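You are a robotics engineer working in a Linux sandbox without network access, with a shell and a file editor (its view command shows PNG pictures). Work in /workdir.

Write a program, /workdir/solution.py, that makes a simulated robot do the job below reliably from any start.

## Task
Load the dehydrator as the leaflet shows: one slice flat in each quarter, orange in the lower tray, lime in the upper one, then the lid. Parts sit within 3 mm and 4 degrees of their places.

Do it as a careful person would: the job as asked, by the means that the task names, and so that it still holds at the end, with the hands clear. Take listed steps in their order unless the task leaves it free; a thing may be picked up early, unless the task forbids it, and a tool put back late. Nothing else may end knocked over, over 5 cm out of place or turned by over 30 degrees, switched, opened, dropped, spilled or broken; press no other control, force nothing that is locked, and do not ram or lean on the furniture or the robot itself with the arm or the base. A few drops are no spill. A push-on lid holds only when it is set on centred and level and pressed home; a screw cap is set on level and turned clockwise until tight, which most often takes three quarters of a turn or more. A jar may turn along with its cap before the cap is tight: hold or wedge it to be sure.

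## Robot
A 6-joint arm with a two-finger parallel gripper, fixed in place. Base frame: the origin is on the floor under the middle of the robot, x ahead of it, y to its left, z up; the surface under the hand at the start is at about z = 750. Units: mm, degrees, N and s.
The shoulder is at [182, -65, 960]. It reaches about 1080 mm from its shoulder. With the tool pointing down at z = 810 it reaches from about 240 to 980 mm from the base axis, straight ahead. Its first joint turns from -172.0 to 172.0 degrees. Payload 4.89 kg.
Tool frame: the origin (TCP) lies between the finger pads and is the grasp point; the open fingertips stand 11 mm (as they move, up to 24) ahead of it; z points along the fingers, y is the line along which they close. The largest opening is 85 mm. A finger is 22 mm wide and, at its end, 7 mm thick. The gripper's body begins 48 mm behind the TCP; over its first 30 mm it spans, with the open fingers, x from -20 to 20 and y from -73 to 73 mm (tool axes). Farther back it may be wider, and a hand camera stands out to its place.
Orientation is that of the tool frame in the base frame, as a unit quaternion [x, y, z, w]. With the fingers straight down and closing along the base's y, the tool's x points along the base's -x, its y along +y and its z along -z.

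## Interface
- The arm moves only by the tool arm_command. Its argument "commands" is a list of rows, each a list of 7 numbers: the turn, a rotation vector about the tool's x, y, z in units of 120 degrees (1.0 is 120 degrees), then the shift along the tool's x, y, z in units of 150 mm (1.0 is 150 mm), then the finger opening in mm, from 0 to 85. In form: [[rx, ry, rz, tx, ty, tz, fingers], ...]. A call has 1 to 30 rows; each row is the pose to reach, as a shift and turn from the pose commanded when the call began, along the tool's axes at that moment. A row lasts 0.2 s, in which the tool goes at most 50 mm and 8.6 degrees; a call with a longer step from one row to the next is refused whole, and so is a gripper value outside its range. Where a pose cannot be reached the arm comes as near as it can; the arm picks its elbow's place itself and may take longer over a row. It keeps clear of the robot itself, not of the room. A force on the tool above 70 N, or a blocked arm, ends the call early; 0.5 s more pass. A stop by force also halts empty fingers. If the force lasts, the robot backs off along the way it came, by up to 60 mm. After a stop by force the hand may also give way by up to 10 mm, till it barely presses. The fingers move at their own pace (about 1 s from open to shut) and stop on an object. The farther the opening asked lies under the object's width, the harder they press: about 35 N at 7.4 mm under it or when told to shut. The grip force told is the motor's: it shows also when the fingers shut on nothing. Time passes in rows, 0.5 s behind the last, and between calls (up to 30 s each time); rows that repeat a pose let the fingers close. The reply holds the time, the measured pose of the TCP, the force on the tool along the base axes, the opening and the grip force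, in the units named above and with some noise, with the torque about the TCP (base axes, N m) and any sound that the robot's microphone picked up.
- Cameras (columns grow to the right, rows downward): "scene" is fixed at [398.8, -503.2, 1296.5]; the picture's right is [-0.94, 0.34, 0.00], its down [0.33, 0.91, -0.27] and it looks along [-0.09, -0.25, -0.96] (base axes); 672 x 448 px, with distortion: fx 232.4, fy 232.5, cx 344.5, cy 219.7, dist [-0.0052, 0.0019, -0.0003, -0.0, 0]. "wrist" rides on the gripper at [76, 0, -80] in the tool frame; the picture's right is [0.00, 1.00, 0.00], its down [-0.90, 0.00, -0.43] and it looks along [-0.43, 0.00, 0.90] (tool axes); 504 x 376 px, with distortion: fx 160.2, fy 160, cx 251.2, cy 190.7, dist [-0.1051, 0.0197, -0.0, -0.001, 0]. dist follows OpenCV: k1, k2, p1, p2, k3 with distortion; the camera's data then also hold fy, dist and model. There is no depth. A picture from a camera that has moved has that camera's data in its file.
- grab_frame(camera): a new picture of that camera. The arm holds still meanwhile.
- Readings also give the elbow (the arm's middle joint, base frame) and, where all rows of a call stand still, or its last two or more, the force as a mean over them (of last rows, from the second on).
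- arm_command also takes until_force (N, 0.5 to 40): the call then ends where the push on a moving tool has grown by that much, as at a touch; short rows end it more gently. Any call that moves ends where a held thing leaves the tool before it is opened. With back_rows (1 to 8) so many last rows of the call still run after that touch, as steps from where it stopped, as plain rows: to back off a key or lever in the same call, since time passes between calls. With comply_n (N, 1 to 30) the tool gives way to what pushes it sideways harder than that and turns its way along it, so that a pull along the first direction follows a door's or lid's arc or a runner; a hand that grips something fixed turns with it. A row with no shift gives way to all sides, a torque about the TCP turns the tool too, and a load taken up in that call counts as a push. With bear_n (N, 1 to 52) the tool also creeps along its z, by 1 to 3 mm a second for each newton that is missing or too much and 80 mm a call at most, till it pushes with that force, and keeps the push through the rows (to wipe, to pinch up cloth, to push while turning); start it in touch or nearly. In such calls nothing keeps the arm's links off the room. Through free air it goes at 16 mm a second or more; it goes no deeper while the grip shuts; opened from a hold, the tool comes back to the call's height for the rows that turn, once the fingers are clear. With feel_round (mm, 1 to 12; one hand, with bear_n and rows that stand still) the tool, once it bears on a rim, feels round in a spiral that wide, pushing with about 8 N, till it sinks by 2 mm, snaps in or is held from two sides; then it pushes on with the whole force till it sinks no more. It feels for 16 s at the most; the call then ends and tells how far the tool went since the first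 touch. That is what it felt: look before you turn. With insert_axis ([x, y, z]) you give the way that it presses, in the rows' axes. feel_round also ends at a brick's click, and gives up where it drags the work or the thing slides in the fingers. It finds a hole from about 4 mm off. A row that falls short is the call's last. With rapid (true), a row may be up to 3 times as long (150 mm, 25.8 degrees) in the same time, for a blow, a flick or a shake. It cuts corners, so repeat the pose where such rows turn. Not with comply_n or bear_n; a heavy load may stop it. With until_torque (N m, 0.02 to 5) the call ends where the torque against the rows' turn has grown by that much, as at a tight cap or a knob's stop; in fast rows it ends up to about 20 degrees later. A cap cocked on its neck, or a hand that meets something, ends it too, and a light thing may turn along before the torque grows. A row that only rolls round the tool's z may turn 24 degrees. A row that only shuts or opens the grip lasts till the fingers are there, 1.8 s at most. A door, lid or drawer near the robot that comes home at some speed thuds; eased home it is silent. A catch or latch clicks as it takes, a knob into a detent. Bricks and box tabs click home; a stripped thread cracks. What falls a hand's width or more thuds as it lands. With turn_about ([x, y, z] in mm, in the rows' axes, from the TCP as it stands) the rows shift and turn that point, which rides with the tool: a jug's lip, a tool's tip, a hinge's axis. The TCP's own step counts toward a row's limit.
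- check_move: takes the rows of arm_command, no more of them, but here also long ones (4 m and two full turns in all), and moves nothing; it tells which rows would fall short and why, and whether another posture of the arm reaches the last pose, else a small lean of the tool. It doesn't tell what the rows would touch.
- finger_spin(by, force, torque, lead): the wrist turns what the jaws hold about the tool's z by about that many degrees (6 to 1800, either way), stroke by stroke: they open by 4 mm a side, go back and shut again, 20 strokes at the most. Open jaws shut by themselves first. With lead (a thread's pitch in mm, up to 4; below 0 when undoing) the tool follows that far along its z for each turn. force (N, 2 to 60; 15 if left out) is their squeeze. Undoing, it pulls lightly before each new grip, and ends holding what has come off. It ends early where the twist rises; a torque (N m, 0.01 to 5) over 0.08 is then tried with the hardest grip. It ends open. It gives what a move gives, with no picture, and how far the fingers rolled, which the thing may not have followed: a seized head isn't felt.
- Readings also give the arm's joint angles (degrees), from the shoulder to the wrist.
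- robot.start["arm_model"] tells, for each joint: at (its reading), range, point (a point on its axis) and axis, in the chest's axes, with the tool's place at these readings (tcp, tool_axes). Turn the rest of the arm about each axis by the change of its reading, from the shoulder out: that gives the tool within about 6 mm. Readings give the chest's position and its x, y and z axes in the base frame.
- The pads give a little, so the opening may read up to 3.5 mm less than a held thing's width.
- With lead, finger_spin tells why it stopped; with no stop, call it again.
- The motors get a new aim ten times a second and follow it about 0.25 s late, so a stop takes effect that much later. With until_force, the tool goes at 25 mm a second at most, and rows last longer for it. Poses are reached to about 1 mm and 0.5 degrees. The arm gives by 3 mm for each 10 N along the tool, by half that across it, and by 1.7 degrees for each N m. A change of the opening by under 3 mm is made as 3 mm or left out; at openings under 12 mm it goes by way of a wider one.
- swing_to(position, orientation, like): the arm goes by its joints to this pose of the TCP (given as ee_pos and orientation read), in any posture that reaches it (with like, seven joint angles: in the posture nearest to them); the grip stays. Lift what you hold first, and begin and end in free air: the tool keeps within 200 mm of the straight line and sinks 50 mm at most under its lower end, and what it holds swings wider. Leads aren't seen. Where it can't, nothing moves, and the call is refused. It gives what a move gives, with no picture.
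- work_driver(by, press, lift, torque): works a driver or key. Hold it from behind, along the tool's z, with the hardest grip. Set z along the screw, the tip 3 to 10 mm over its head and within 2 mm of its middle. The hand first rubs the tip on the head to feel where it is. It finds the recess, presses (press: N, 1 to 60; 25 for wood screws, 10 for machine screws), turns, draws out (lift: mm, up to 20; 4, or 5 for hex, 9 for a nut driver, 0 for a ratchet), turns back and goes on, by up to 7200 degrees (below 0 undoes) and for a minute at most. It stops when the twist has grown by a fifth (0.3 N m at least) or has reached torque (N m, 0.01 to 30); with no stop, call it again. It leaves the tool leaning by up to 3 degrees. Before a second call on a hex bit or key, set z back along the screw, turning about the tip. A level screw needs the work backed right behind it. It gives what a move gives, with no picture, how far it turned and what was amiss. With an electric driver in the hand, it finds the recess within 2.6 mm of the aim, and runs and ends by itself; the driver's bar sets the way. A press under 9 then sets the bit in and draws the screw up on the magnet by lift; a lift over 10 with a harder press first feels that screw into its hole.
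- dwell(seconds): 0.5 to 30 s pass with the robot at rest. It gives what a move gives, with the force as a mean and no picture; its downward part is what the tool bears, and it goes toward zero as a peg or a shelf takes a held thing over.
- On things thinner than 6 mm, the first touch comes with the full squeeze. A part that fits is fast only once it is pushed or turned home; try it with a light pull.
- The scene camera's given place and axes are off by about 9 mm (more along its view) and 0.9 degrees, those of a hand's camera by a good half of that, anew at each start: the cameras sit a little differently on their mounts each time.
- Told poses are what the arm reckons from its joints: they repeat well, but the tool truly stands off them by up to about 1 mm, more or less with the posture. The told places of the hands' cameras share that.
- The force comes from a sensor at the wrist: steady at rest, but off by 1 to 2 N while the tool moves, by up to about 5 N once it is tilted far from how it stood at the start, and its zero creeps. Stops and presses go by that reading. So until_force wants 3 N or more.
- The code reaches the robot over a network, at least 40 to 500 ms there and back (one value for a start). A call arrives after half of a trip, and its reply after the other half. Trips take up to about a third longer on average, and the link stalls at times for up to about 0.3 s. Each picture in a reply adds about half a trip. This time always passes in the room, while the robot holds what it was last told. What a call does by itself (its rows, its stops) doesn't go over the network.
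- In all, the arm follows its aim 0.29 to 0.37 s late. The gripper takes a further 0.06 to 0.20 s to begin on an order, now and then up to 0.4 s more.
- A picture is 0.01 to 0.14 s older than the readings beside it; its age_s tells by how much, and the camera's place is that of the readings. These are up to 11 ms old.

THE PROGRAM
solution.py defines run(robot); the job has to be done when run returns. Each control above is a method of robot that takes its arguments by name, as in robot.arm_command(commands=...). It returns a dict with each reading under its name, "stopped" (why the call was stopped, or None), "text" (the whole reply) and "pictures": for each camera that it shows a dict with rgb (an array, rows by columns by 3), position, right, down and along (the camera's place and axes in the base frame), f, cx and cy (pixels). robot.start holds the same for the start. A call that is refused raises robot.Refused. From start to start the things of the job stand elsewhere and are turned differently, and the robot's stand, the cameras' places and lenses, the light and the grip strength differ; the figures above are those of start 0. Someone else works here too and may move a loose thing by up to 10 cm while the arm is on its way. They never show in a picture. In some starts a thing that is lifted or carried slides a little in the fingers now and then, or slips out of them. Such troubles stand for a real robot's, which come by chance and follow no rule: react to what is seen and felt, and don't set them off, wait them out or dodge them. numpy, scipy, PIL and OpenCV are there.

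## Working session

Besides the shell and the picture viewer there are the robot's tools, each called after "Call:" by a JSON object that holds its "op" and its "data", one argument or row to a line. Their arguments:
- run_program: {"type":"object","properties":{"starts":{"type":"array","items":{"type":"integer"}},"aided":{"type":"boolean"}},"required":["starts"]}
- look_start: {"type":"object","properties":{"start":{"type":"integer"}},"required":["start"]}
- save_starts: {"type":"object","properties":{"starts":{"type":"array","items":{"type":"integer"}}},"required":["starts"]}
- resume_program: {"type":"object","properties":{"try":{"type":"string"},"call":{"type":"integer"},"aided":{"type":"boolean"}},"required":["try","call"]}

Start 0 reads:
clock: 0.0
ee_pos: [-188.1, -752.6, 1060.2]
orientation: [0.0, 1.0, 0.0, 0.0]
wrist_force: [0.0, 0.0, 0.0]
moment: [0.0, 0.0, 0.0]
gripper_width: 85.2
grip_force: 0.0
joint angles: [-118.0, 43.1, 0.0, 42.2, 85.3, 90.0, -118.0]
elbow: [-70.1, -260.1, 1270.1]
chest position: [0.1, 0.1, 959.8]
chest axes: [[1.0, 0.0, 0.0], [0.0, 1.0, 0.0], [0.0, 0.0, 1.0]]
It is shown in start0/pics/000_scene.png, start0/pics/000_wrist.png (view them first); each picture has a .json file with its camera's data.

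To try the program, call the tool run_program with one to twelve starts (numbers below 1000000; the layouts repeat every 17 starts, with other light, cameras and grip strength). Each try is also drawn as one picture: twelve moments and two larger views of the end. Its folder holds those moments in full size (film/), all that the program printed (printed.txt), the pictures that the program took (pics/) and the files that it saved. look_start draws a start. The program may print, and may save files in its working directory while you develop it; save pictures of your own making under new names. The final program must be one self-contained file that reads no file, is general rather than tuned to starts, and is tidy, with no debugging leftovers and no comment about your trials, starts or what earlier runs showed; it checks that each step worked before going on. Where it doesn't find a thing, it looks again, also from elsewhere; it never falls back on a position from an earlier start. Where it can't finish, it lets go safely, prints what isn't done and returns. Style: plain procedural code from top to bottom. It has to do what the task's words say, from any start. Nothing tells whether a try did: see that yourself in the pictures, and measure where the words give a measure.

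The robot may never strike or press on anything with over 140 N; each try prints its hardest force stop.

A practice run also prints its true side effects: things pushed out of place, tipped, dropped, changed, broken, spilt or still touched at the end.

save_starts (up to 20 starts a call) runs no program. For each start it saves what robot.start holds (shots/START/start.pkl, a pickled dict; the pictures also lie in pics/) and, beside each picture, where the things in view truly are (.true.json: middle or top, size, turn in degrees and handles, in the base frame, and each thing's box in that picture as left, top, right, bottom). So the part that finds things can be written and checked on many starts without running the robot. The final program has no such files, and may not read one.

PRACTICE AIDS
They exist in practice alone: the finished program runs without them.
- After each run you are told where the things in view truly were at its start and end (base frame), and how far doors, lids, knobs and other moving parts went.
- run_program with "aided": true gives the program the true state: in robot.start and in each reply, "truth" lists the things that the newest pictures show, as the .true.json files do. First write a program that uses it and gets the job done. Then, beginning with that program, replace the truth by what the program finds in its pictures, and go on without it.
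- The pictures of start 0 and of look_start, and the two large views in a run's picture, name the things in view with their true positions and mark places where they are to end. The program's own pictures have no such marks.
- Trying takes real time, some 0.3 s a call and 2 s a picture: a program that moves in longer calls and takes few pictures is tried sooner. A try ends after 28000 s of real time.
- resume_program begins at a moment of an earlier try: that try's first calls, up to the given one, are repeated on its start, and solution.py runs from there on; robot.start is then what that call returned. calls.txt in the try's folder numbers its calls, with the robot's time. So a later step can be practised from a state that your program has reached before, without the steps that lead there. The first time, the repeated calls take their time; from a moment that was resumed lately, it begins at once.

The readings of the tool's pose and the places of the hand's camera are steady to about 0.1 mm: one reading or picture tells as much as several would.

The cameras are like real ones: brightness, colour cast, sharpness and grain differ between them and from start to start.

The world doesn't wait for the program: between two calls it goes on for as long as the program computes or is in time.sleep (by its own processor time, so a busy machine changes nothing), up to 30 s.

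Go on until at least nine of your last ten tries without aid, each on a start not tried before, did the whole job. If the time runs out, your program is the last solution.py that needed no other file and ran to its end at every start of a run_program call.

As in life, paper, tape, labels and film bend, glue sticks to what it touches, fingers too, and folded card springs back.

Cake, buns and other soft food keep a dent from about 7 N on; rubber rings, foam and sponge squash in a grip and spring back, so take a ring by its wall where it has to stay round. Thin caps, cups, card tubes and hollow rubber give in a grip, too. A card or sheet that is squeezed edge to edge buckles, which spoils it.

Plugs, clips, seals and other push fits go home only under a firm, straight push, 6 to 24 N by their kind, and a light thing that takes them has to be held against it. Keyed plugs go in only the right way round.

```bash
cd /workdir; ls -laR . | head -50; cat start0/pics/*.json; nproc; python3 -c "import cv2,scipy,numpy;print(cv2.__version__,scipy.__version__,numpy.__version__)"
```

```text
.:
total 16
drwxr-xr-x  4 agent agent 4096 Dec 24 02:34 .
drwxr-xr-x 22 root  root  4096 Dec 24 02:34 ..
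drwxr-xr-x  2 agent agent 4096 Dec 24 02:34 pics
drwxr-xr-x  3 agent agent 4096 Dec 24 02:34 start0

./pics:
total 8
drwxr-xr-x 2 agent agent 4096 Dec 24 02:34 .
drwxr-xr-x 4 agent agent 4096 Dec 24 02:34 ..

./start0:
total 12
drwxr-xr-x 3 agent agent 4096 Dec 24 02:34 .
drwxr-xr-x 4 agent agent 4096 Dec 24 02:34 ..
drwxr-xr-x 2 agent agent 4096 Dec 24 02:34 pics

./start0/pics:
total 696
drwxr-xr-x 2 agent agent   4096 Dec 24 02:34 .
drwxr-xr-x 3 agent agent   4096 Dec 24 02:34 ..
-rw-r--r-- 1 agent agent    273 Jan  1  1970 000_scene.json
-rw-r--r-- 1 agent agent 457554 Jan  1  1970 000_scene.png
-rw-r--r-- 1 agent agent    272 Jan  1  1970 000_wrist.json
-rw-r--r-- 1 agent agent 237533 Jan  1  1970 000_wrist.png
{"position": [398.8, -503.2, 1296.5], "right": [-0.9405, 0.3398, 0.0], "down": [0.3271, 0.9054, -0.2708], "along": [-0.092, -0.2547, -0.9626], "f": 232.4, "cx": 344.5, "cy": 219.7, "fy": 232.5, "dist": [-0.0052, 0.0019, -0.0003, -0.0, 0], "model": "radial", "age_s": 0.094}{"position": [-263.8, -753.2, 1140.7], "right": [0.0006, 1.0, -0.0008], "down": [0.9028, -0.0002, 0.4302], "along": [0.4302, -0.001, -0.9028], "f": 160.2, "cx": 251.2, "cy": 190.7, "fy": 160.0, "dist": [-0.1051, 0.0197, -0.0, -0.001, 0], "model": "radial", "age_s": 0.027}2
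4.12.0 1.16.1 2.3.5
```

View /workdir/start0/pics/000_scene.png

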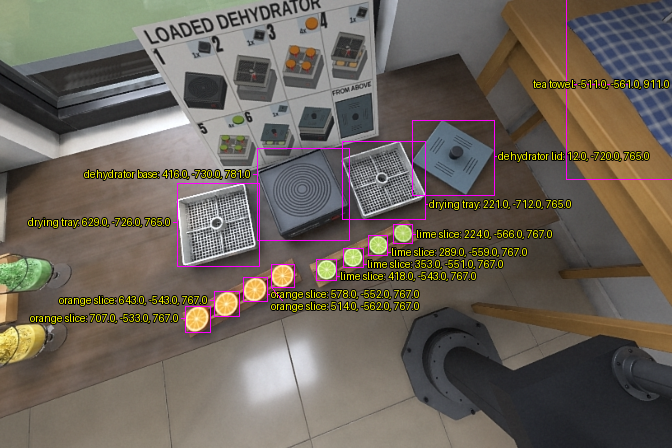

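View /workdir/start0/pics/000_wrist.png

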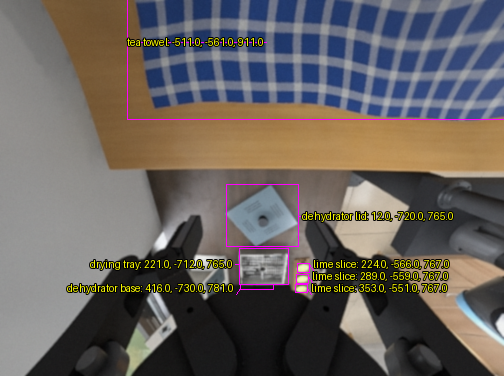

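Call:
{"op": "save_starts", "data": {
  "starts": [0,1,2,3,4,5,6,7,8,9,10,11,12,13,14,15,16]
}}

```text
shots/0: start.pkl, pics/000_scene.true.json, pics/000_wrist.true.json
shots/1: start.pkl, pics/000_scene.true.json, pics/000_wrist.true.json
shots/2: start.pkl, pics/000_scene.true.json, pics/000_wrist.true.json
shots/3: start.pkl, pics/000_scene.true.json, pics/000_wrist.true.json
shots/4: start.pkl, pics/000_scene.true.json, pics/000_wrist.true.json
shots/5: start.pkl, pics/000_scene.true.json, pics/000_wrist.true.json
shots/6: start.pkl, pics/000_scene.true.json, pics/000_wrist.true.json
shots/7: start.pkl, pics/000_scene.true.json, pics/000_wrist.true.json
shots/8: start.pkl, pics/000_scene.true.json, pics/000_wrist.true.json
shots/9: start.pkl, pics/000_scene.true.json, pics/000_wrist.true.json
shots/10: start.pkl, pics/000_scene.true.json, pics/000_wrist.true.json
shots/11: start.pkl, pics/000_scene.true.json, pics/000_wrist.true.json
shots/12: start.pkl, pics/000_scene.true.json, pics/000_wrist.true.json
shots/13: start.pkl, pics/000_scene.true.json, pics/000_wrist.true.json
shots/14: start.pkl, pics/000_scene.true.json, pics/000_wrist.true.json
shots/15: start.pkl, pics/000_scene.true.json, pics/000_wrist.true.json
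shots/16: start.pkl, pics/000_scene.true.json, pics/000_wrist.true.json
```

```bash
cd /workdir; ls -R shots/0; cat shots/0/pics/000_scene.true.json; echo; python3 -c "
import pickle
s=pickle.load(open('shots/0/start.pkl','rb'))
for k,v in s.items():
    if k=='pictures':
        for c,p in v.items(): print(c,{a:(b if a!='rgb' else b.shape) for a,b in p.items()})
    else: print(k,v)
"
python3 -c "
from PIL import Image
im=Image.open('shots/0/pics/000_scene.png');print(im.size)
im.crop((120,0,520,350)).resize((1600,1400),Image.LANCZOS).save('/tmp/a.png')
"
```

```text
shots/0:
pics
start.pkl

shots/0/pics:
000_scene.json
000_scene.png
000_scene.true.json
000_wrist.json
000_wrist.png
000_wrist.true.json
{"time_s": 0.0, "things": [{"name": "dehydrator base", "centre": [416.0, -730.0, 781.0], "size": [168.0, 170.0, 62.0], "yaw": -174.0, "tilt": 0, "foot_top_z": [750.0, 812.0], "box": [257, 148, 349, 240]}, {"name": "drying tray", "centre": [629.0, -726.0, 765.0], "size": [160.0, 160.0, 30.0], "yaw": 177.0, "tilt": 0, "foot_top_z": [750.0, 780.0], "box": [177, 183, 259, 266]}, {"name": "orange slice", "centre": [707.0, -533.0, 767.0], "size": [50.0, 50.0, 6.0], "yaw": -172.0, "tilt": 0, "foot_top_z": [764.0, 770.0], "box": [185, 306, 210, 332]}, {"name": "orange slice", "centre": [643.0, -543.0, 767.0], "size": [50.0, 50.0, 6.0], "yaw": -132.0, "tilt": 0, "foot_top_z": [764.0, 770.0], "box": [214, 291, 239, 316]}, {"name": "orange slice", "centre": [578.0, -552.0, 767.0], "size": [50.0, 50.0, 6.0], "yaw": -92.0, "tilt": 0, "foot_top_z": [764.0, 770.0], "box": [243, 277, 267, 301]}, {"name": "orange slice", "centre": [514.0, -562.0, 767.0], "size": [50.0, 50.0, 6.0], "yaw": -52.0, "tilt": 0, "foot_top_z": [764.0, 770.0], "box": [271, 264, 294, 287]}, {"name": "drying tray",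 "centre": [221.0, -712.0, 765.0], "size": [160.0, 160.0, 30.0], "yaw": -179.0, "tilt": 0, "foot_top_z": [750.0, 780.0], "box": [342, 141, 425, 219]}, {"name": "lime slice", "centre": [418.0, -543.0, 767.0], "size": [44.0, 44.0, 6.0], "yaw": -173.0, "tilt": 0, "foot_top_z": [764.0, 770.0], "box": [316, 259, 336, 280]}, {"name": "lime slice", "centre": [353.0, -551.0, 767.0], "size": [44.0, 44.0, 6.0], "yaw": -133.0, "tilt": 0, "foot_top_z": [764.0, 770.0], "box": [343, 248, 363, 267]}, {"name": "lime slice", "centre": [289.0, -559.0, 767.0], "size": [44.0, 44.0, 6.0], "yaw": -93.0, "tilt": 0, "foot_top_z": [764.0, 770.0], "box": [368, 235, 387, 255]}, {"name": "lime slice", "centre": [224.0, -566.0, 767.0], "size": [44.0, 44.0, 6.0], "yaw": -53.0, "tilt": 0, "foot_top_z": [764.0, 770.0], "box": [393, 224, 412, 243]}, {"name": "dehydrator lid", "centre": [12.0, -720.0, 765.0], "size": [160.0, 160.0, 30.0], "yaw": -145.0, "tilt": 0, "foot_top_z": [750.0, 780.0], "box": [412, 120, 494, 195]}, {"name": "tea towel", "centre": [-511.0, -561.0, 911.0], "corners": [[-274.0, -230.0, 911.0], [-737.0, -235.0, 911.0], [-745.0, -896.0, 911.0], [-282.0, -892.0, 912.0]], "top_z": 913.0, "own_corners": [[-745.0, -896.0, 911.0], [-282.0, -892.0, 912.0], [-274.0, -230.0, 911.0], [-737.0, -235.0, 911.0]], "lies_open": 1.0, "box": [566, -11, 692, 179]}]}
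stopped None
text clock: 0.0
ee_pos: [-188.1, -752.6, 1060.2]
orientation: [0.0, 1.0, 0.0, 0.0]
wrist_force: [0.0, 0.0, 0.0]
moment: [0.0, 0.0, 0.0]
gripper_width: 85.2
grip_force: 0.0
joint angles: [-118.0, 43.1, 0.0, 42.2, 85.3, 90.0, -118.0]
elbow: [-70.1, -260.1, 1270.1]
chest position: [0.1, 0.1, 959.8]
chest axes: [[1.0, 0.0, 0.0], [0.0, 1.0, 0.0], [0.0, 0.0, 1.0]]
clock 0.0
ee_pos [-188.1, -752.6, 1060.2]
orientation [0.0, 1.0, 0.0, 0.0]
wrist_force [0.0, 0.0, 0.0]
moment [0.0, 0.0, 0.0]
gripper_width 85.2
grip_force 0.0
joint angles [-118.0, 43.1, 0.0, 42.2, 85.3, 90.0, -118.0]
elbow [-70.1, -260.1, 1270.1]
chest position [0.1, 0.1, 959.8]
chest axes [[1.0, 0.0, 0.0], [0.0, 1.0, 0.0], [0.0, 0.0, 1.0]]
scene {'position': array([ 398.8, -503.2, 1296.5]), 'right': array([-0.9405,  0.3398,  0.    ]), 'down': array([ 0.3271,  0.9054, -0.2708]), 'along': array([-0.092 , -0.2547, -0.9626]), 'f': 232.4, 'cx': 344.5, 'cy': 219.7, 'fy': 232.5, 'dist': array([-0.0052,  0.0019, -0.0003, -0.    ,  0.    ]), 'model': 'radial', 'age_s': 0.094, 'rgb': (448, 672, 3)}
wrist {'position': array([-263.8, -753.2, 1140.7]), 'right': array([ 6.e-04,  1.e+00, -8.e-04]), 'down': array([ 9.028e-01, -2.000e-04,  4.302e-01]), 'along': array([ 0.4302, -0.001 , -0.9028]), 'f': 160.2, 'cx': 251.2, 'cy': 190.7, 'fy': 160.0, 'dist': array([-0.1051,  0.0197, -0.    , -0.001 ,  0.    ]), 'model': 'radial', 'age_s': 0.027, 'rgb': (376, 504, 3)}
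arm_model {'at': [-117.98, 43.11, 0.0, 42.19, 85.29, 90.0, -117.98], 'range': [[-170.0, 170.0], [-95.0, 112.0], [0.0, 0.0], [2.0, 164.0], [-66.0, 273.0], [-170.0, 170.0], [-175.0, 175.0]], 'point': [[60.0, 0.0, 0.0], [181.9, -64.8, 0.0], [181.9, -64.8, 0.0], [-70.1, -259.8, 310.3], [-253.4, -604.8, 342.4], [-141.3, -664.4, 342.4], [-188.2, -752.7, 242.3]], 'axis': [[0.0, 0.0, 1.0], [0.8831, -0.4692, 0.0], [0.0, 0.0, 0.0], [0.8831, -0.4692, 0.0], [-0.8831, 0.4692, 0.0], [0.4692, 0.8831, 0.0002], [0.0001, 0.0002, -1.0]], 'slides': [False, False, False, False, False, False, False], 'tcp': [-188.2, -752.6, 100.3], 'tool_axes': [[-1.0, 0.0, -0.0001], [0.0, 1.0, 0.0002], [0.0001, 0.0002, -1.0]]}
(672, 448)
```

View /tmp/a.png

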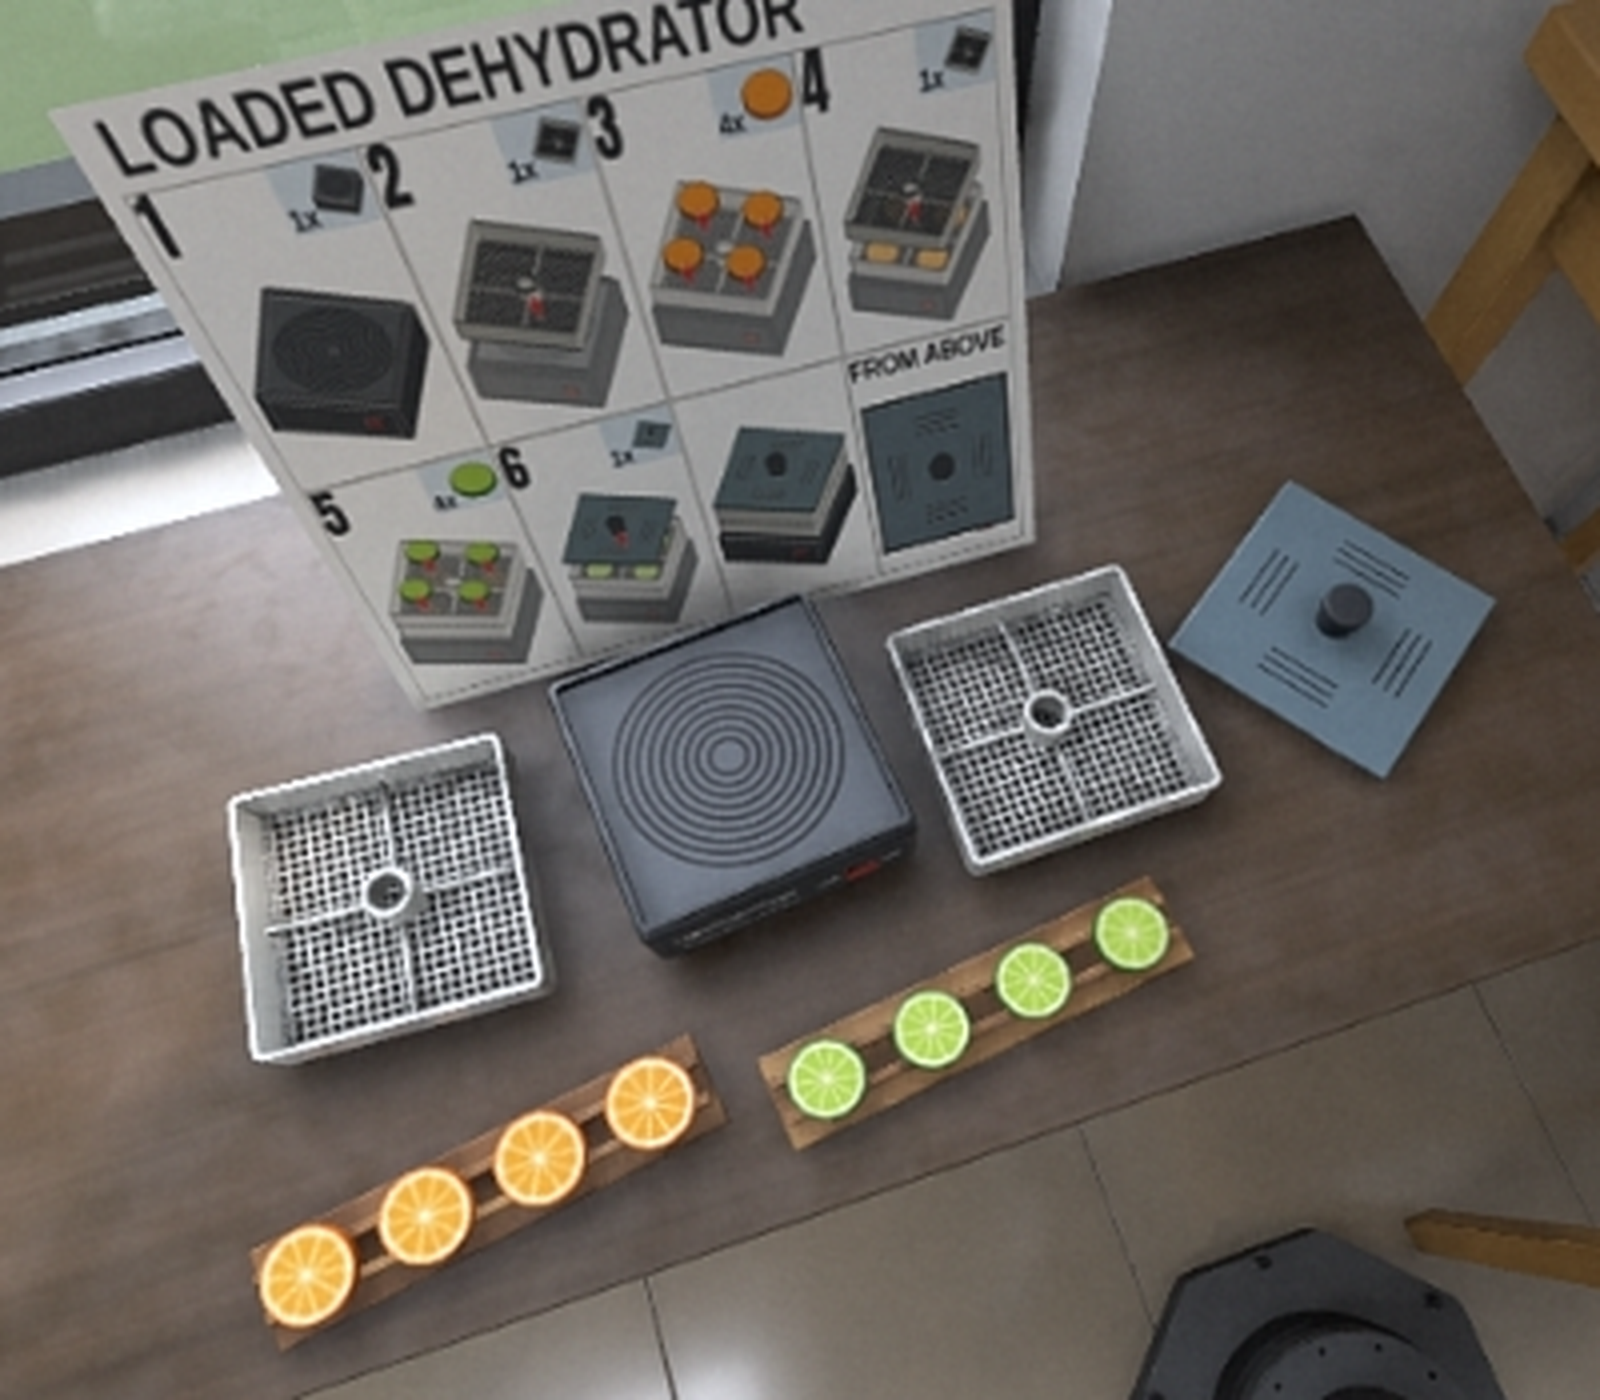

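```bash
cd /workdir; python3 -c "
from PIL import Image, ImageDraw
for k,rng in enumerate([range(1,7),range(7,13),range(13,17)]):
    M=Image.new('RGB',(672*2,448*3))
    for j,i in enumerate(rng):
        im=Image.open(f'shots/{i}/pics/000_scene.png').convert('RGB'); ImageDraw.Draw(im).text((5,5),str(i),fill='red')
        M.paste(im,((j%2)*672,(j//2)*448))
    M.save(f'/tmp/m{k}.png')
"
python3 -c "
import json,pickle
for i in range(17):
    s=pickle.load(open(f'shots/{i}/start.pkl','rb'))
    p=s['pictures']['scene']; w=s['pictures']['wrist']
    print(i,s['ee_pos'],s['orientation'],s['joint angles'],'cam',p['position'],p['along'],p['f'],p['rgb'].shape,w['f'],w['rgb'].shape, s['arm_model']['point'][1], s['chest position'])
    t=json.load(open(f'shots/{i}/pics/000_scene.true.json'))
    print('    ', '; '.join(f\"{x['name'].split()[-1] if 'slice' not in x['name'] else x['name'][0]} {[int(v) for v in x['centre']]} {x.get('yaw')} {[int(v) for v in x.get('size',[])] }\" for x in t['things']))
"
```

```text
0 [-188.1, -752.6, 1060.2] [0.0, 1.0, 0.0, 0.0] [-118.0, 43.1, 0.0, 42.2, 85.3, 90.0, -118.0] cam [ 398.8 -503.2 1296.5] [-0.092  -0.2547 -0.9626] 232.4 (448, 672, 3) 160.2 (376, 504, 3) [181.9, -64.8, 0.0] [0.1, 0.1, 959.8]
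     base [416, -730, 781] -174.0 [168, 170, 62]; tray [629, -726, 765] 177.0 [160, 160, 30]; o [707, -533, 767] -172.0 [50, 50, 6]; o [643, -543, 767] -132.0 [50, 50, 6]; o [578, -552, 767] -92.0 [50, 50, 6]; o [514, -562, 767] -52.0 [50, 50, 6]; tray [221, -712, 765] -179.0 [160, 160, 30]; l [418, -543, 767] -173.0 [44, 44, 6]; l [353, -551, 767] -133.0 [44, 44, 6]; l [289, -559, 767] -93.0 [44, 44, 6]; l [224, -566, 767] -53.0 [44, 44, 6]; lid [12, -720, 765] -145.0 [160, 160, 30]; towel [-511, -561, 911] None []
1 [202.9, -579.7, 1112.9] [0.0, 1.0, 0.0, 0.0] [-89.1, 12.2, 0.0, 80.8, 93.0, 90.0, -89.1] cam [ 398.3 -650.6 1456.1] [-0.1342 -0.0481 -0.9898] 293.3 (448, 672, 3) 160.2 (376, 504, 3) [198.0, 2.1, 0.0] [-0.1, -0.2, 960.0]
     base [415, -719, 781] 174.0 [168, 170, 62]; tray [640, -704, 765] -171.0 [160, 160, 30]; o [686, -535, 767] 176.0 [50, 50, 6]; o [622, -531, 767] -144.0 [50, 50, 6]; o [557, -527, 767] -104.0 [50, 50, 6]; o [492, -523, 767] -64.0 [50, 50, 6]; tray [209, -694, 765] -180.0 [160, 160, 30]; l [382, -568, 767] 177.0 [44, 44, 6]; l [317, -565, 767] -143.0 [44, 44, 6]; l [252, -562, 767] -103.0 [44, 44, 6]; l [187, -558, 767] -63.0 [44, 44, 6]; lid [4, -657, 765] 111.0 [160, 160, 30]; rack [285, -563, 757] 177.0 [260, 56, 14]
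2 [201.2, -388.0, 1046.2] [0.0, 1.0, 0.0, 0.0] [-88.9, -12.5, 0.0, 115.3, 102.8, 90.0, -88.9] cam [  53.5 -500.4 1301.4] [ 0.2703 -0.032  -0.9623] 271.1 (448, 672, 3) 160.2 (376, 504, 3) [198.0, 2.5, 0.0] [0.0, 0.0, 960.0]
     base [424, -723, 781] 2.0 [168, 170, 62]; tray [658, -698, 765] -174.0 [160, 160, 30]; o [651, -542, 767] 175.0 [50, 50, 6]; o [587, -536, 767] -145.0 [50, 50, 6]; o [522, -530, 767] -105.0 [50, 50, 6]; o [457, -524, 767] -65.0 [50, 50, 6]; tray [212, -721, 765] 173.0 [160, 160, 30]; l [328, -582, 767] 176.0 [44, 44, 6]; l [263, -577, 767] -144.0 [44, 44, 6]; l [198, -572, 767] -104.0 [44, 44, 6]; l [134, -567, 767] -64.0 [44, 44, 6]; lid [-36, -612, 765] -71.0 [160, 160, 30]; rack [231, -575, 757] 176.0 [260, 56, 14]
3 [517.1, -232.4, 1061.8] [0.0, 1.0, -0.001, 0.0] [-42.1, 1.5, 0.0, 100.4, 102.0, 90.1, -42.1] cam [  52.9 -497.6 1456.5] [ 0.232   0.1862 -0.9547] 232.4 (448, 672, 3) 160.2 (376, 504, 3) [152.5, 102.4, 0.0] [0.1, 0.1, 960.0]
     base [435, -732, 781] 176.0 [168, 170, 62]; tray [678, -705, 765] 98.0 [160, 160, 30]; o [651, -546, 767] 179.0 [50, 50, 6]; o [586, -545, 767] -141.0 [50, 50, 6]; o [521, -544, 767] -101.0 [50, 50, 6]; o [456, -543, 767] -61.0 [50, 50, 6]; tray [219, -720, 765] 172.0 [160, 160, 30]; l [354, -566, 767] -178.0 [44, 44, 6]; l [289, -569, 767] -138.0 [44, 44, 6]; l [224, -571, 767] -98.0 [44, 44, 6]; l [159, -573, 767] -58.0 [44, 44, 6]; lid [-2, -708, 765] -36.0 [160, 160, 30]; rack [553, -544, 757] 179.0 [260, 56, 14]
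4 [353.1, -339.5, 1093.1] [0.0, 1.0, 0.0, 0.0] [-66.5, -8.3, 0.0, 105.0, 96.7, 90.0, -66.6] cam [  53.1 -503.1 1456.7] [ 0.2464 -0.2409 -0.9388] 267.3 (448, 672, 3) 160.2 (376, 504, 3) [186.6, 54.9, 0.0] [-0.1, -0.1, 960.0]
     base [407, -724, 781] -179.0 [168, 170, 62]; tray [609, -744, 765] 178.0 [160, 160, 30]; o [718, -572, 767] -180.0 [50, 50, 6]; o [653, -572, 767] -140.0 [50, 50, 6]; o [588, -572, 767] -100.0 [50, 50, 6]; o [523, -572, 767] -60.0 [50, 50, 6]; tray [186, -724, 765] -175.0 [160, 160, 30]; l [418, -585, 767] 169.0 [44, 44, 6]; l [355, -572, 767] -151.0 [44, 44, 6]; l [291, -560, 767] -111.0 [44, 44, 6]; l [227, -547, 767] -71.0 [44, 44, 6]; lid [-13, -744, 765] 93.0 [160, 160, 30]; rack [323, -566, 757] 169.0 [260, 56, 14]
5 [585.7, -266.9, 1023.2] [-0.001, 1.0, 0.001, 0.0] [-40.1, 13.2, 0.0, 92.8, 106.0, 90.0, -40.2] cam [ 398.9 -646.8 1456.4] [-0.0808  0.2527 -0.9642] 300.3 (448, 672, 3) 160.2 (376, 504, 3) [148.9, 105.6, 0.0] [-0.1, 0.1, 960.1]
     base [416, -728, 781] -179.0 [168, 170, 62]; tray [618, -723, 765] -178.0 [160, 160, 30]; o [714, -539, 767] -174.0 [50, 50, 6]; o [649, -546, 767] -134.0 [50, 50, 6]; o [585, -552, 767] -94.0 [50, 50, 6]; o [520, -559, 767] -54.0 [50, 50, 6]; tray [225, -720, 765] 180.0 [160, 160, 30]; l [333, -586, 767] 170.0 [44, 44, 6]; l [269, -575, 767] -150.0 [44, 44, 6]; l [205, -564, 767] -110.0 [44, 44, 6]; l [141, -553, 767] -70.0 [44, 44, 6]; lid [-16, -797, 765] 66.0 [160, 160, 30]; rack [617, -549, 757] -174.0 [260, 56, 14]
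6 [289.0, -547.1, 1112.8] [0.001, 1.0, 0.0, 0.001] [-80.4, 11.7, 0.0, 81.5, 93.2, 89.9, -80.3] cam [  52.9 -651.5 1296.3] [ 0.2238 -0.1167 -0.9676] 232.4 (448, 672, 3) 160.2 (376, 504, 3) [196.1, 23.0, 0.0] [0.1, -0.0, 960.2]
     base [436, -715, 781] 178.0 [168, 170, 62]; tray [640, -722, 765] 178.0 [160, 160, 30]; o [649, -548, 767] -172.0 [50, 50, 6]; o [585, -557, 767] -132.0 [50, 50, 6]; o [521, -566, 767] -92.0 [50, 50, 6]; o [456, -575, 767] -52.0 [50, 50, 6]; tray [238, -695, 765] -172.0 [160, 160, 30]; l [361, -559, 767] 180.0 [44, 44, 6]; l [296, -559, 767] -140.0 [44, 44, 6]; l [231, -559, 767] -100.0 [44, 44, 6]; l [166, -559, 767] -60.0 [44, 44, 6]; lid [5, -641, 765] 55.0 [160, 160, 30]; rack [263, -559, 757] 180.0 [260, 56, 14]; rack [553, -562, 757] -172.0 [260, 56, 14]
7 [-11.7, -471.2, 1031.6] [0.0, 1.0, 0.0, 0.0] [-115.0, -2.5, 0.0, 109.0, 106.4, 90.0, -115.0] cam [ 218.3 -646.5 1456.6] [-0.1326  0.2709 -0.9534] 240.7 (448, 672, 3) 160.2 (376, 504, 3) [185.1, -58.2, 0.0] [-0.1, -0.1, 960.0]
     base [328, -768, 781] -175.0 [168, 170, 62]; tray [563, -767, 765] -179.0 [160, 160, 30]; o [597, -591, 767] -175.0 [50, 50, 6]; o [532, -597, 767] -135.0 [50, 50, 6]; o [467, -602, 767] -95.0 [50, 50, 6]; o [402, -608, 767] -55.0 [50, 50, 6]; tray [95, -777, 765] -171.0 [160, 160, 30]; l [303, -622, 767] 168.0 [44, 44, 6]; l [240, -608, 767] -152.0 [44, 44, 6]; l [177, -594, 767] -112.0 [44, 44, 6]; l [113, -580, 767] -72.0 [44, 44, 6]; lid [-131, -715, 765] 61.0 [160, 160, 30]; rack [208, -601, 757] 168.0 [260, 56, 14]
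8 [444.1, -205.5, 1098.4] [0.0, 1.0, -0.001, -0.001] [-46.0, -10.3, 0.0, 105.8, 95.6, 90.1, -46.0] cam [ 219.5 -645.3 1448.1] [-0.0384  0.3631 -0.931 ] 247.0 (448, 672, 3) 160.2 (376, 504, 3) [159.3, 95.9, 0.0] [0.1, 0.0, 959.9]
     base [445, -731, 781] 174.0 [168, 170, 62]; tray [707, -710, 765] 95.0 [160, 160, 30]; o [703, -558, 767] 179.0 [50, 50, 6]; o [638, -557, 767] -141.0 [50, 50, 6]; o [573, -556, 767] -101.0 [50, 50, 6]; o [508, -554, 767] -61.0 [50, 50, 6]; tray [199, -708, 765] 10.0 [160, 160, 30]; l [361, -563, 767] 179.0 [44, 44, 6]; l [296, -562, 767] -141.0 [44, 44, 6]; l [231, -560, 767] -101.0 [44, 44, 6]; l [166, -559, 767] -61.0 [44, 44, 6]; lid [-39, -682, 765] -158.0 [160, 160, 30]
9 [413.7, -382.4, 1099.9] [0.0, 1.0, 0.0, 0.0] [-62.1, 1.9, 0.0, 94.5, 96.3, 90.0, -62.1] cam [ 222.  -500.2 1456.1] [ 0.1505 -0.0153 -0.9885] 283.4 (448, 672, 3) 160.2 (376, 504, 3) [182.0, 64.5, 0.0] [-0.2, -0.2, 960.1]
     base [432, -725, 781] -178.0 [168, 170, 62]; tray [640, -731, 765] -83.0 [160, 160, 30]; o [715, -582, 767] 171.0 [50, 50, 6]; o [650, -572, 767] -149.0 [50, 50, 6]; o [586, -562, 767] -109.0 [50, 50, 6]; o [522, -552, 767] -69.0 [50, 50, 6]; tray [218, -720, 765] -167.0 [160, 160, 30]; l [377, -575, 767] 175.0 [44, 44, 6]; l [312, -569, 767] -145.0 [44, 44, 6]; l [247, -564, 767] -105.0 [44, 44, 6]; l [182, -558, 767] -65.0 [44, 44, 6]; lid [-28, -675, 765] 140.0 [160, 160, 30]; rack [279, -567, 757] 175.0 [260, 56, 14]; rack [618, -567, 757] 171.0 [260, 56, 14]
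10 [32.9, -552.2, 1068.4] [0.0, 1.0, 0.0, 0.0] [-106.8, 6.9, 0.0, 93.6, 100.5, 90.0, -106.8] cam [ 221.4 -650.  1456. ] [ 0.1102  0.0066 -0.9939] 241.7 (448, 672, 3) 160.2 (376, 504, 3) [192.1, -39.9, 0.0] [-0.0, 0.1, 959.9]
     base [469, -780, 781] -179.0 [168, 170, 62]; tray [705, -789, 765] -177.0 [160, 160, 30]; o [724, -630, 767] 169.0 [50, 50, 6]; o [661, -618, 767] -151.0 [50, 50, 6]; o [597, -606, 767] -111.0 [50, 50, 6]; o [533, -594, 767] -71.0 [50, 50, 6]; tray [265, -764, 765] 177.0 [160, 160, 30]; l [411, -628, 767] 175.0 [44, 44, 6]; l [346, -622, 767] -145.0 [44, 44, 6]; l [282, -616, 767] -105.0 [44, 44, 6]; l [217, -611, 767] -65.0 [44, 44, 6]; lid [38, -708, 765] -43.0 [160, 160, 30]; rack [314, -619, 757] 175.0 [260, 56, 14]
11 [375.2, -324.3, 1108.3] [0.0, 1.0, 0.0, 0.0] [-63.0, -7.9, 0.0, 102.4, 94.5, 90.1, -63.0] cam [  54.2 -648.3 1456.8] [ 0.3302  0.1333 -0.9344] 238.4 (448, 672, 3) 160.2 (376, 504, 3) [183.0, 62.7, 0.0] [0.2, -0.1, 960.1]
     base [361, -721, 781] 176.0 [168, 170, 62]; tray [580, -721, 765] 167.0 [160, 160, 30]; o [597, -575, 767] 167.0 [50, 50, 6]; o [533, -559, 767] -153.0 [50, 50, 6]; o [470, -544, 767] -113.0 [50, 50, 6]; o [407, -529, 767] -73.0 [50, 50, 6]; tray [175, -720, 765] 180.0 [160, 160, 30]; l [277, -542, 767] -175.0 [44, 44, 6]; l [213, -547, 767] -135.0 [44, 44, 6]; l [148, -553, 767] -95.0 [44, 44, 6]; l [83, -559, 767] -55.0 [44, 44, 6]; lid [-21, -745, 765] 101.0 [160, 160, 30]; rack [502, -552, 757] 167.0 [260, 56, 14]
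12 [436.4, -334.2, 1084.4] [0.0, 1.0, 0.0, 0.0] [-57.0, -0.3, 0.0, 98.9, 98.6, 90.0, -57.0] cam [ 222.6 -500.4 1447.5] [ 0.2019 -0.0352 -0.9788] 289.8 (448, 672, 3) 160.2 (376, 504, 3) [175.8, 75.1, 0.0] [0.0, 0.1, 960.1]
     base [423, -761, 781] -180.0 [168, 170, 62]; tray [613, -783, 765] 178.0 [160, 160, 30]; o [680, -614, 767] 179.0 [50, 50, 6]; o [615, -612, 767] -141.0 [50, 50, 6]; o [550, -611, 767] -101.0 [50, 50, 6]; o [485, -609, 767] -61.0 [50, 50, 6]; tray [194, -736, 765] 172.0 [160, 160, 30]; l [387, -578, 767] 178.0 [44, 44, 6]; l [322, -576, 767] -142.0 [44, 44, 6]; l [257, -574, 767] -102.0 [44, 44, 6]; l [192, -571, 767] -62.0 [44, 44, 6]; lid [-23, -901, 765] 26.0 [160, 160, 30]; rack [290, -575, 757] 178.0 [260, 56, 14]
13 [83.1, -519.9, 1080.1] [0.0, 1.0, -0.001, -0.001] [-102.3, 2.1, 0.0, 97.1, 99.4, 90.1, -102.3] cam [ 400.7 -503.2 1456.4] [ 0.0564 -0.2511 -0.9663] 247.8 (448, 672, 3) 160.2 (376, 504, 3) [194.8, -29.4, 0.0] [-0.0, -0.0, 959.9]
     base [372, -683, 781] -176.0 [168, 170, 62]; tray [590, -673, 765] -180.0 [160, 160, 30]; o [656, -483, 767] -164.0 [50, 50, 6]; o [593, -501, 767] -124.0 [50, 50, 6]; o [531, -519, 767] -84.0 [50, 50, 6]; o [468, -537, 767] -44.0 [50, 50, 6]; tray [180, -637, 765] 177.0 [160, 160, 30]; l [274, -506, 767] 172.0 [44, 44, 6]; l [210, -497, 767] -148.0 [44, 44, 6]; l [145, -488, 767] -108.0 [44, 44, 6]; l [81, -479, 767] -68.0 [44, 44, 6]; lid [-64, -763, 765] -38.0 [160, 160, 30]; rack [178, -493, 757] 172.0 [260, 56, 14]
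14 [131.1, -564.4, 1069.8] [0.0, 1.0, 0.0, 0.0] [-96.5, 9.1, 0.0, 90.9, 99.9, 90.0, -96.5] cam [ 398.  -647.6 1461.4] [-0.1629  0.1888 -0.9684] 329.4 (448, 672, 3) 160.2 (376, 504, 3) [197.1, -15.5, 0.0] [0.1, 0.1, 960.0]
     base [432, -723, 781] -6.0 [168, 170, 62]; tray [712, -685, 765] -94.0 [160, 160, 30]; o [659, -526, 767] -172.0 [50, 50, 6]; o [595, -534, 767] -132.0 [50, 50, 6]; o [531, -543, 767] -92.0 [50, 50, 6]; o [466, -552, 767] -52.0 [50, 50, 6]; tray [229, -737, 765] -173.0 [160, 160, 30]; l [374, -571, 767] 179.0 [44, 44, 6]; l [309, -570, 767] -141.0 [44, 44, 6]; l [244, -569, 767] -101.0 [44, 44, 6]; l [179, -567, 767] -61.0 [44, 44, 6]; lid [0, -633, 765] -54.0 [160, 160, 30]; rack [277, -569, 757] 179.0 [260, 56, 14]
15 [34.6, -460.2, 1018.0] [0.0, 1.0, 0.001, -0.001] [-110.0, -4.1, 0.0, 112.5, 108.4, 90.1, -110.0] cam [ 221.6 -650.1 1447.3] [ 0.1288 -0.0046 -0.9917] 247.8 (448, 672, 3) 160.2 (376, 504, 3) [189.7, -47.2, 0.0] [-0.0, -0.1, 960.0]
     base [332, -636, 781] -175.0 [168, 170, 62]; tray [642, -692, 765] -85.0 [160, 160, 30]; o [577, -467, 767] -176.0 [50, 50, 6]; o [512, -471, 767] -136.0 [50, 50, 6]; o [448, -475, 767] -96.0 [50, 50, 6]; o [383, -479, 767] -56.0 [50, 50, 6]; tray [102, -592, 765] -3.0 [160, 160, 30]; l [279, -424, 767] -177.0 [44, 44, 6]; l [214, -428, 767] -137.0 [44, 44, 6]; l [149, -432, 767] -97.0 [44, 44, 6]; l [84, -436, 767] -57.0 [44, 44, 6]; lid [-100, -570, 765] 162.0 [160, 160, 30]; rack [182, -430, 757] -177.0 [260, 56, 14]
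16 [470.5, -358.6, 1062.1] [0.0, 1.0, -0.001, 0.0] [-55.4, 6.0, 0.0, 95.6, 101.6, 90.0, -55.4] cam [  55.  -501.1 1457. ] [ 0.3898 -0.0814 -0.9173] 344.5 (448, 672, 3) 160.2 (376, 504, 3) [173.5, 78.5, 0.0] [-0.2, 0.1, 960.0]
     base [479, -762, 781] -175.0 [168, 170, 62]; tray [718, -740, 765] -2.0 [160, 160, 30]; o [712, -578, 767] 178.0 [50, 50, 6]; o [647, -576, 767] -142.0 [50, 50, 6]; o [582, -574, 767] -102.0 [50, 50, 6]; o [517, -572, 767] -62.0 [50, 50, 6]; tray [283, -771, 765] -172.0 [160, 160, 30]; l [378, -586, 767] -174.0 [44, 44, 6]; l [313, -592, 767] -134.0 [44, 44, 6]; l [248, -599, 767] -94.0 [44, 44, 6]; l [184, -605, 767] -54.0 [44, 44, 6]; lid [42, -842, 765] -64.0 [160, 160, 30]; rack [615, -575, 757] 178.0 [260, 56, 14]; rack [281, -596, 757] -174.0 [260, 56, 14]
```

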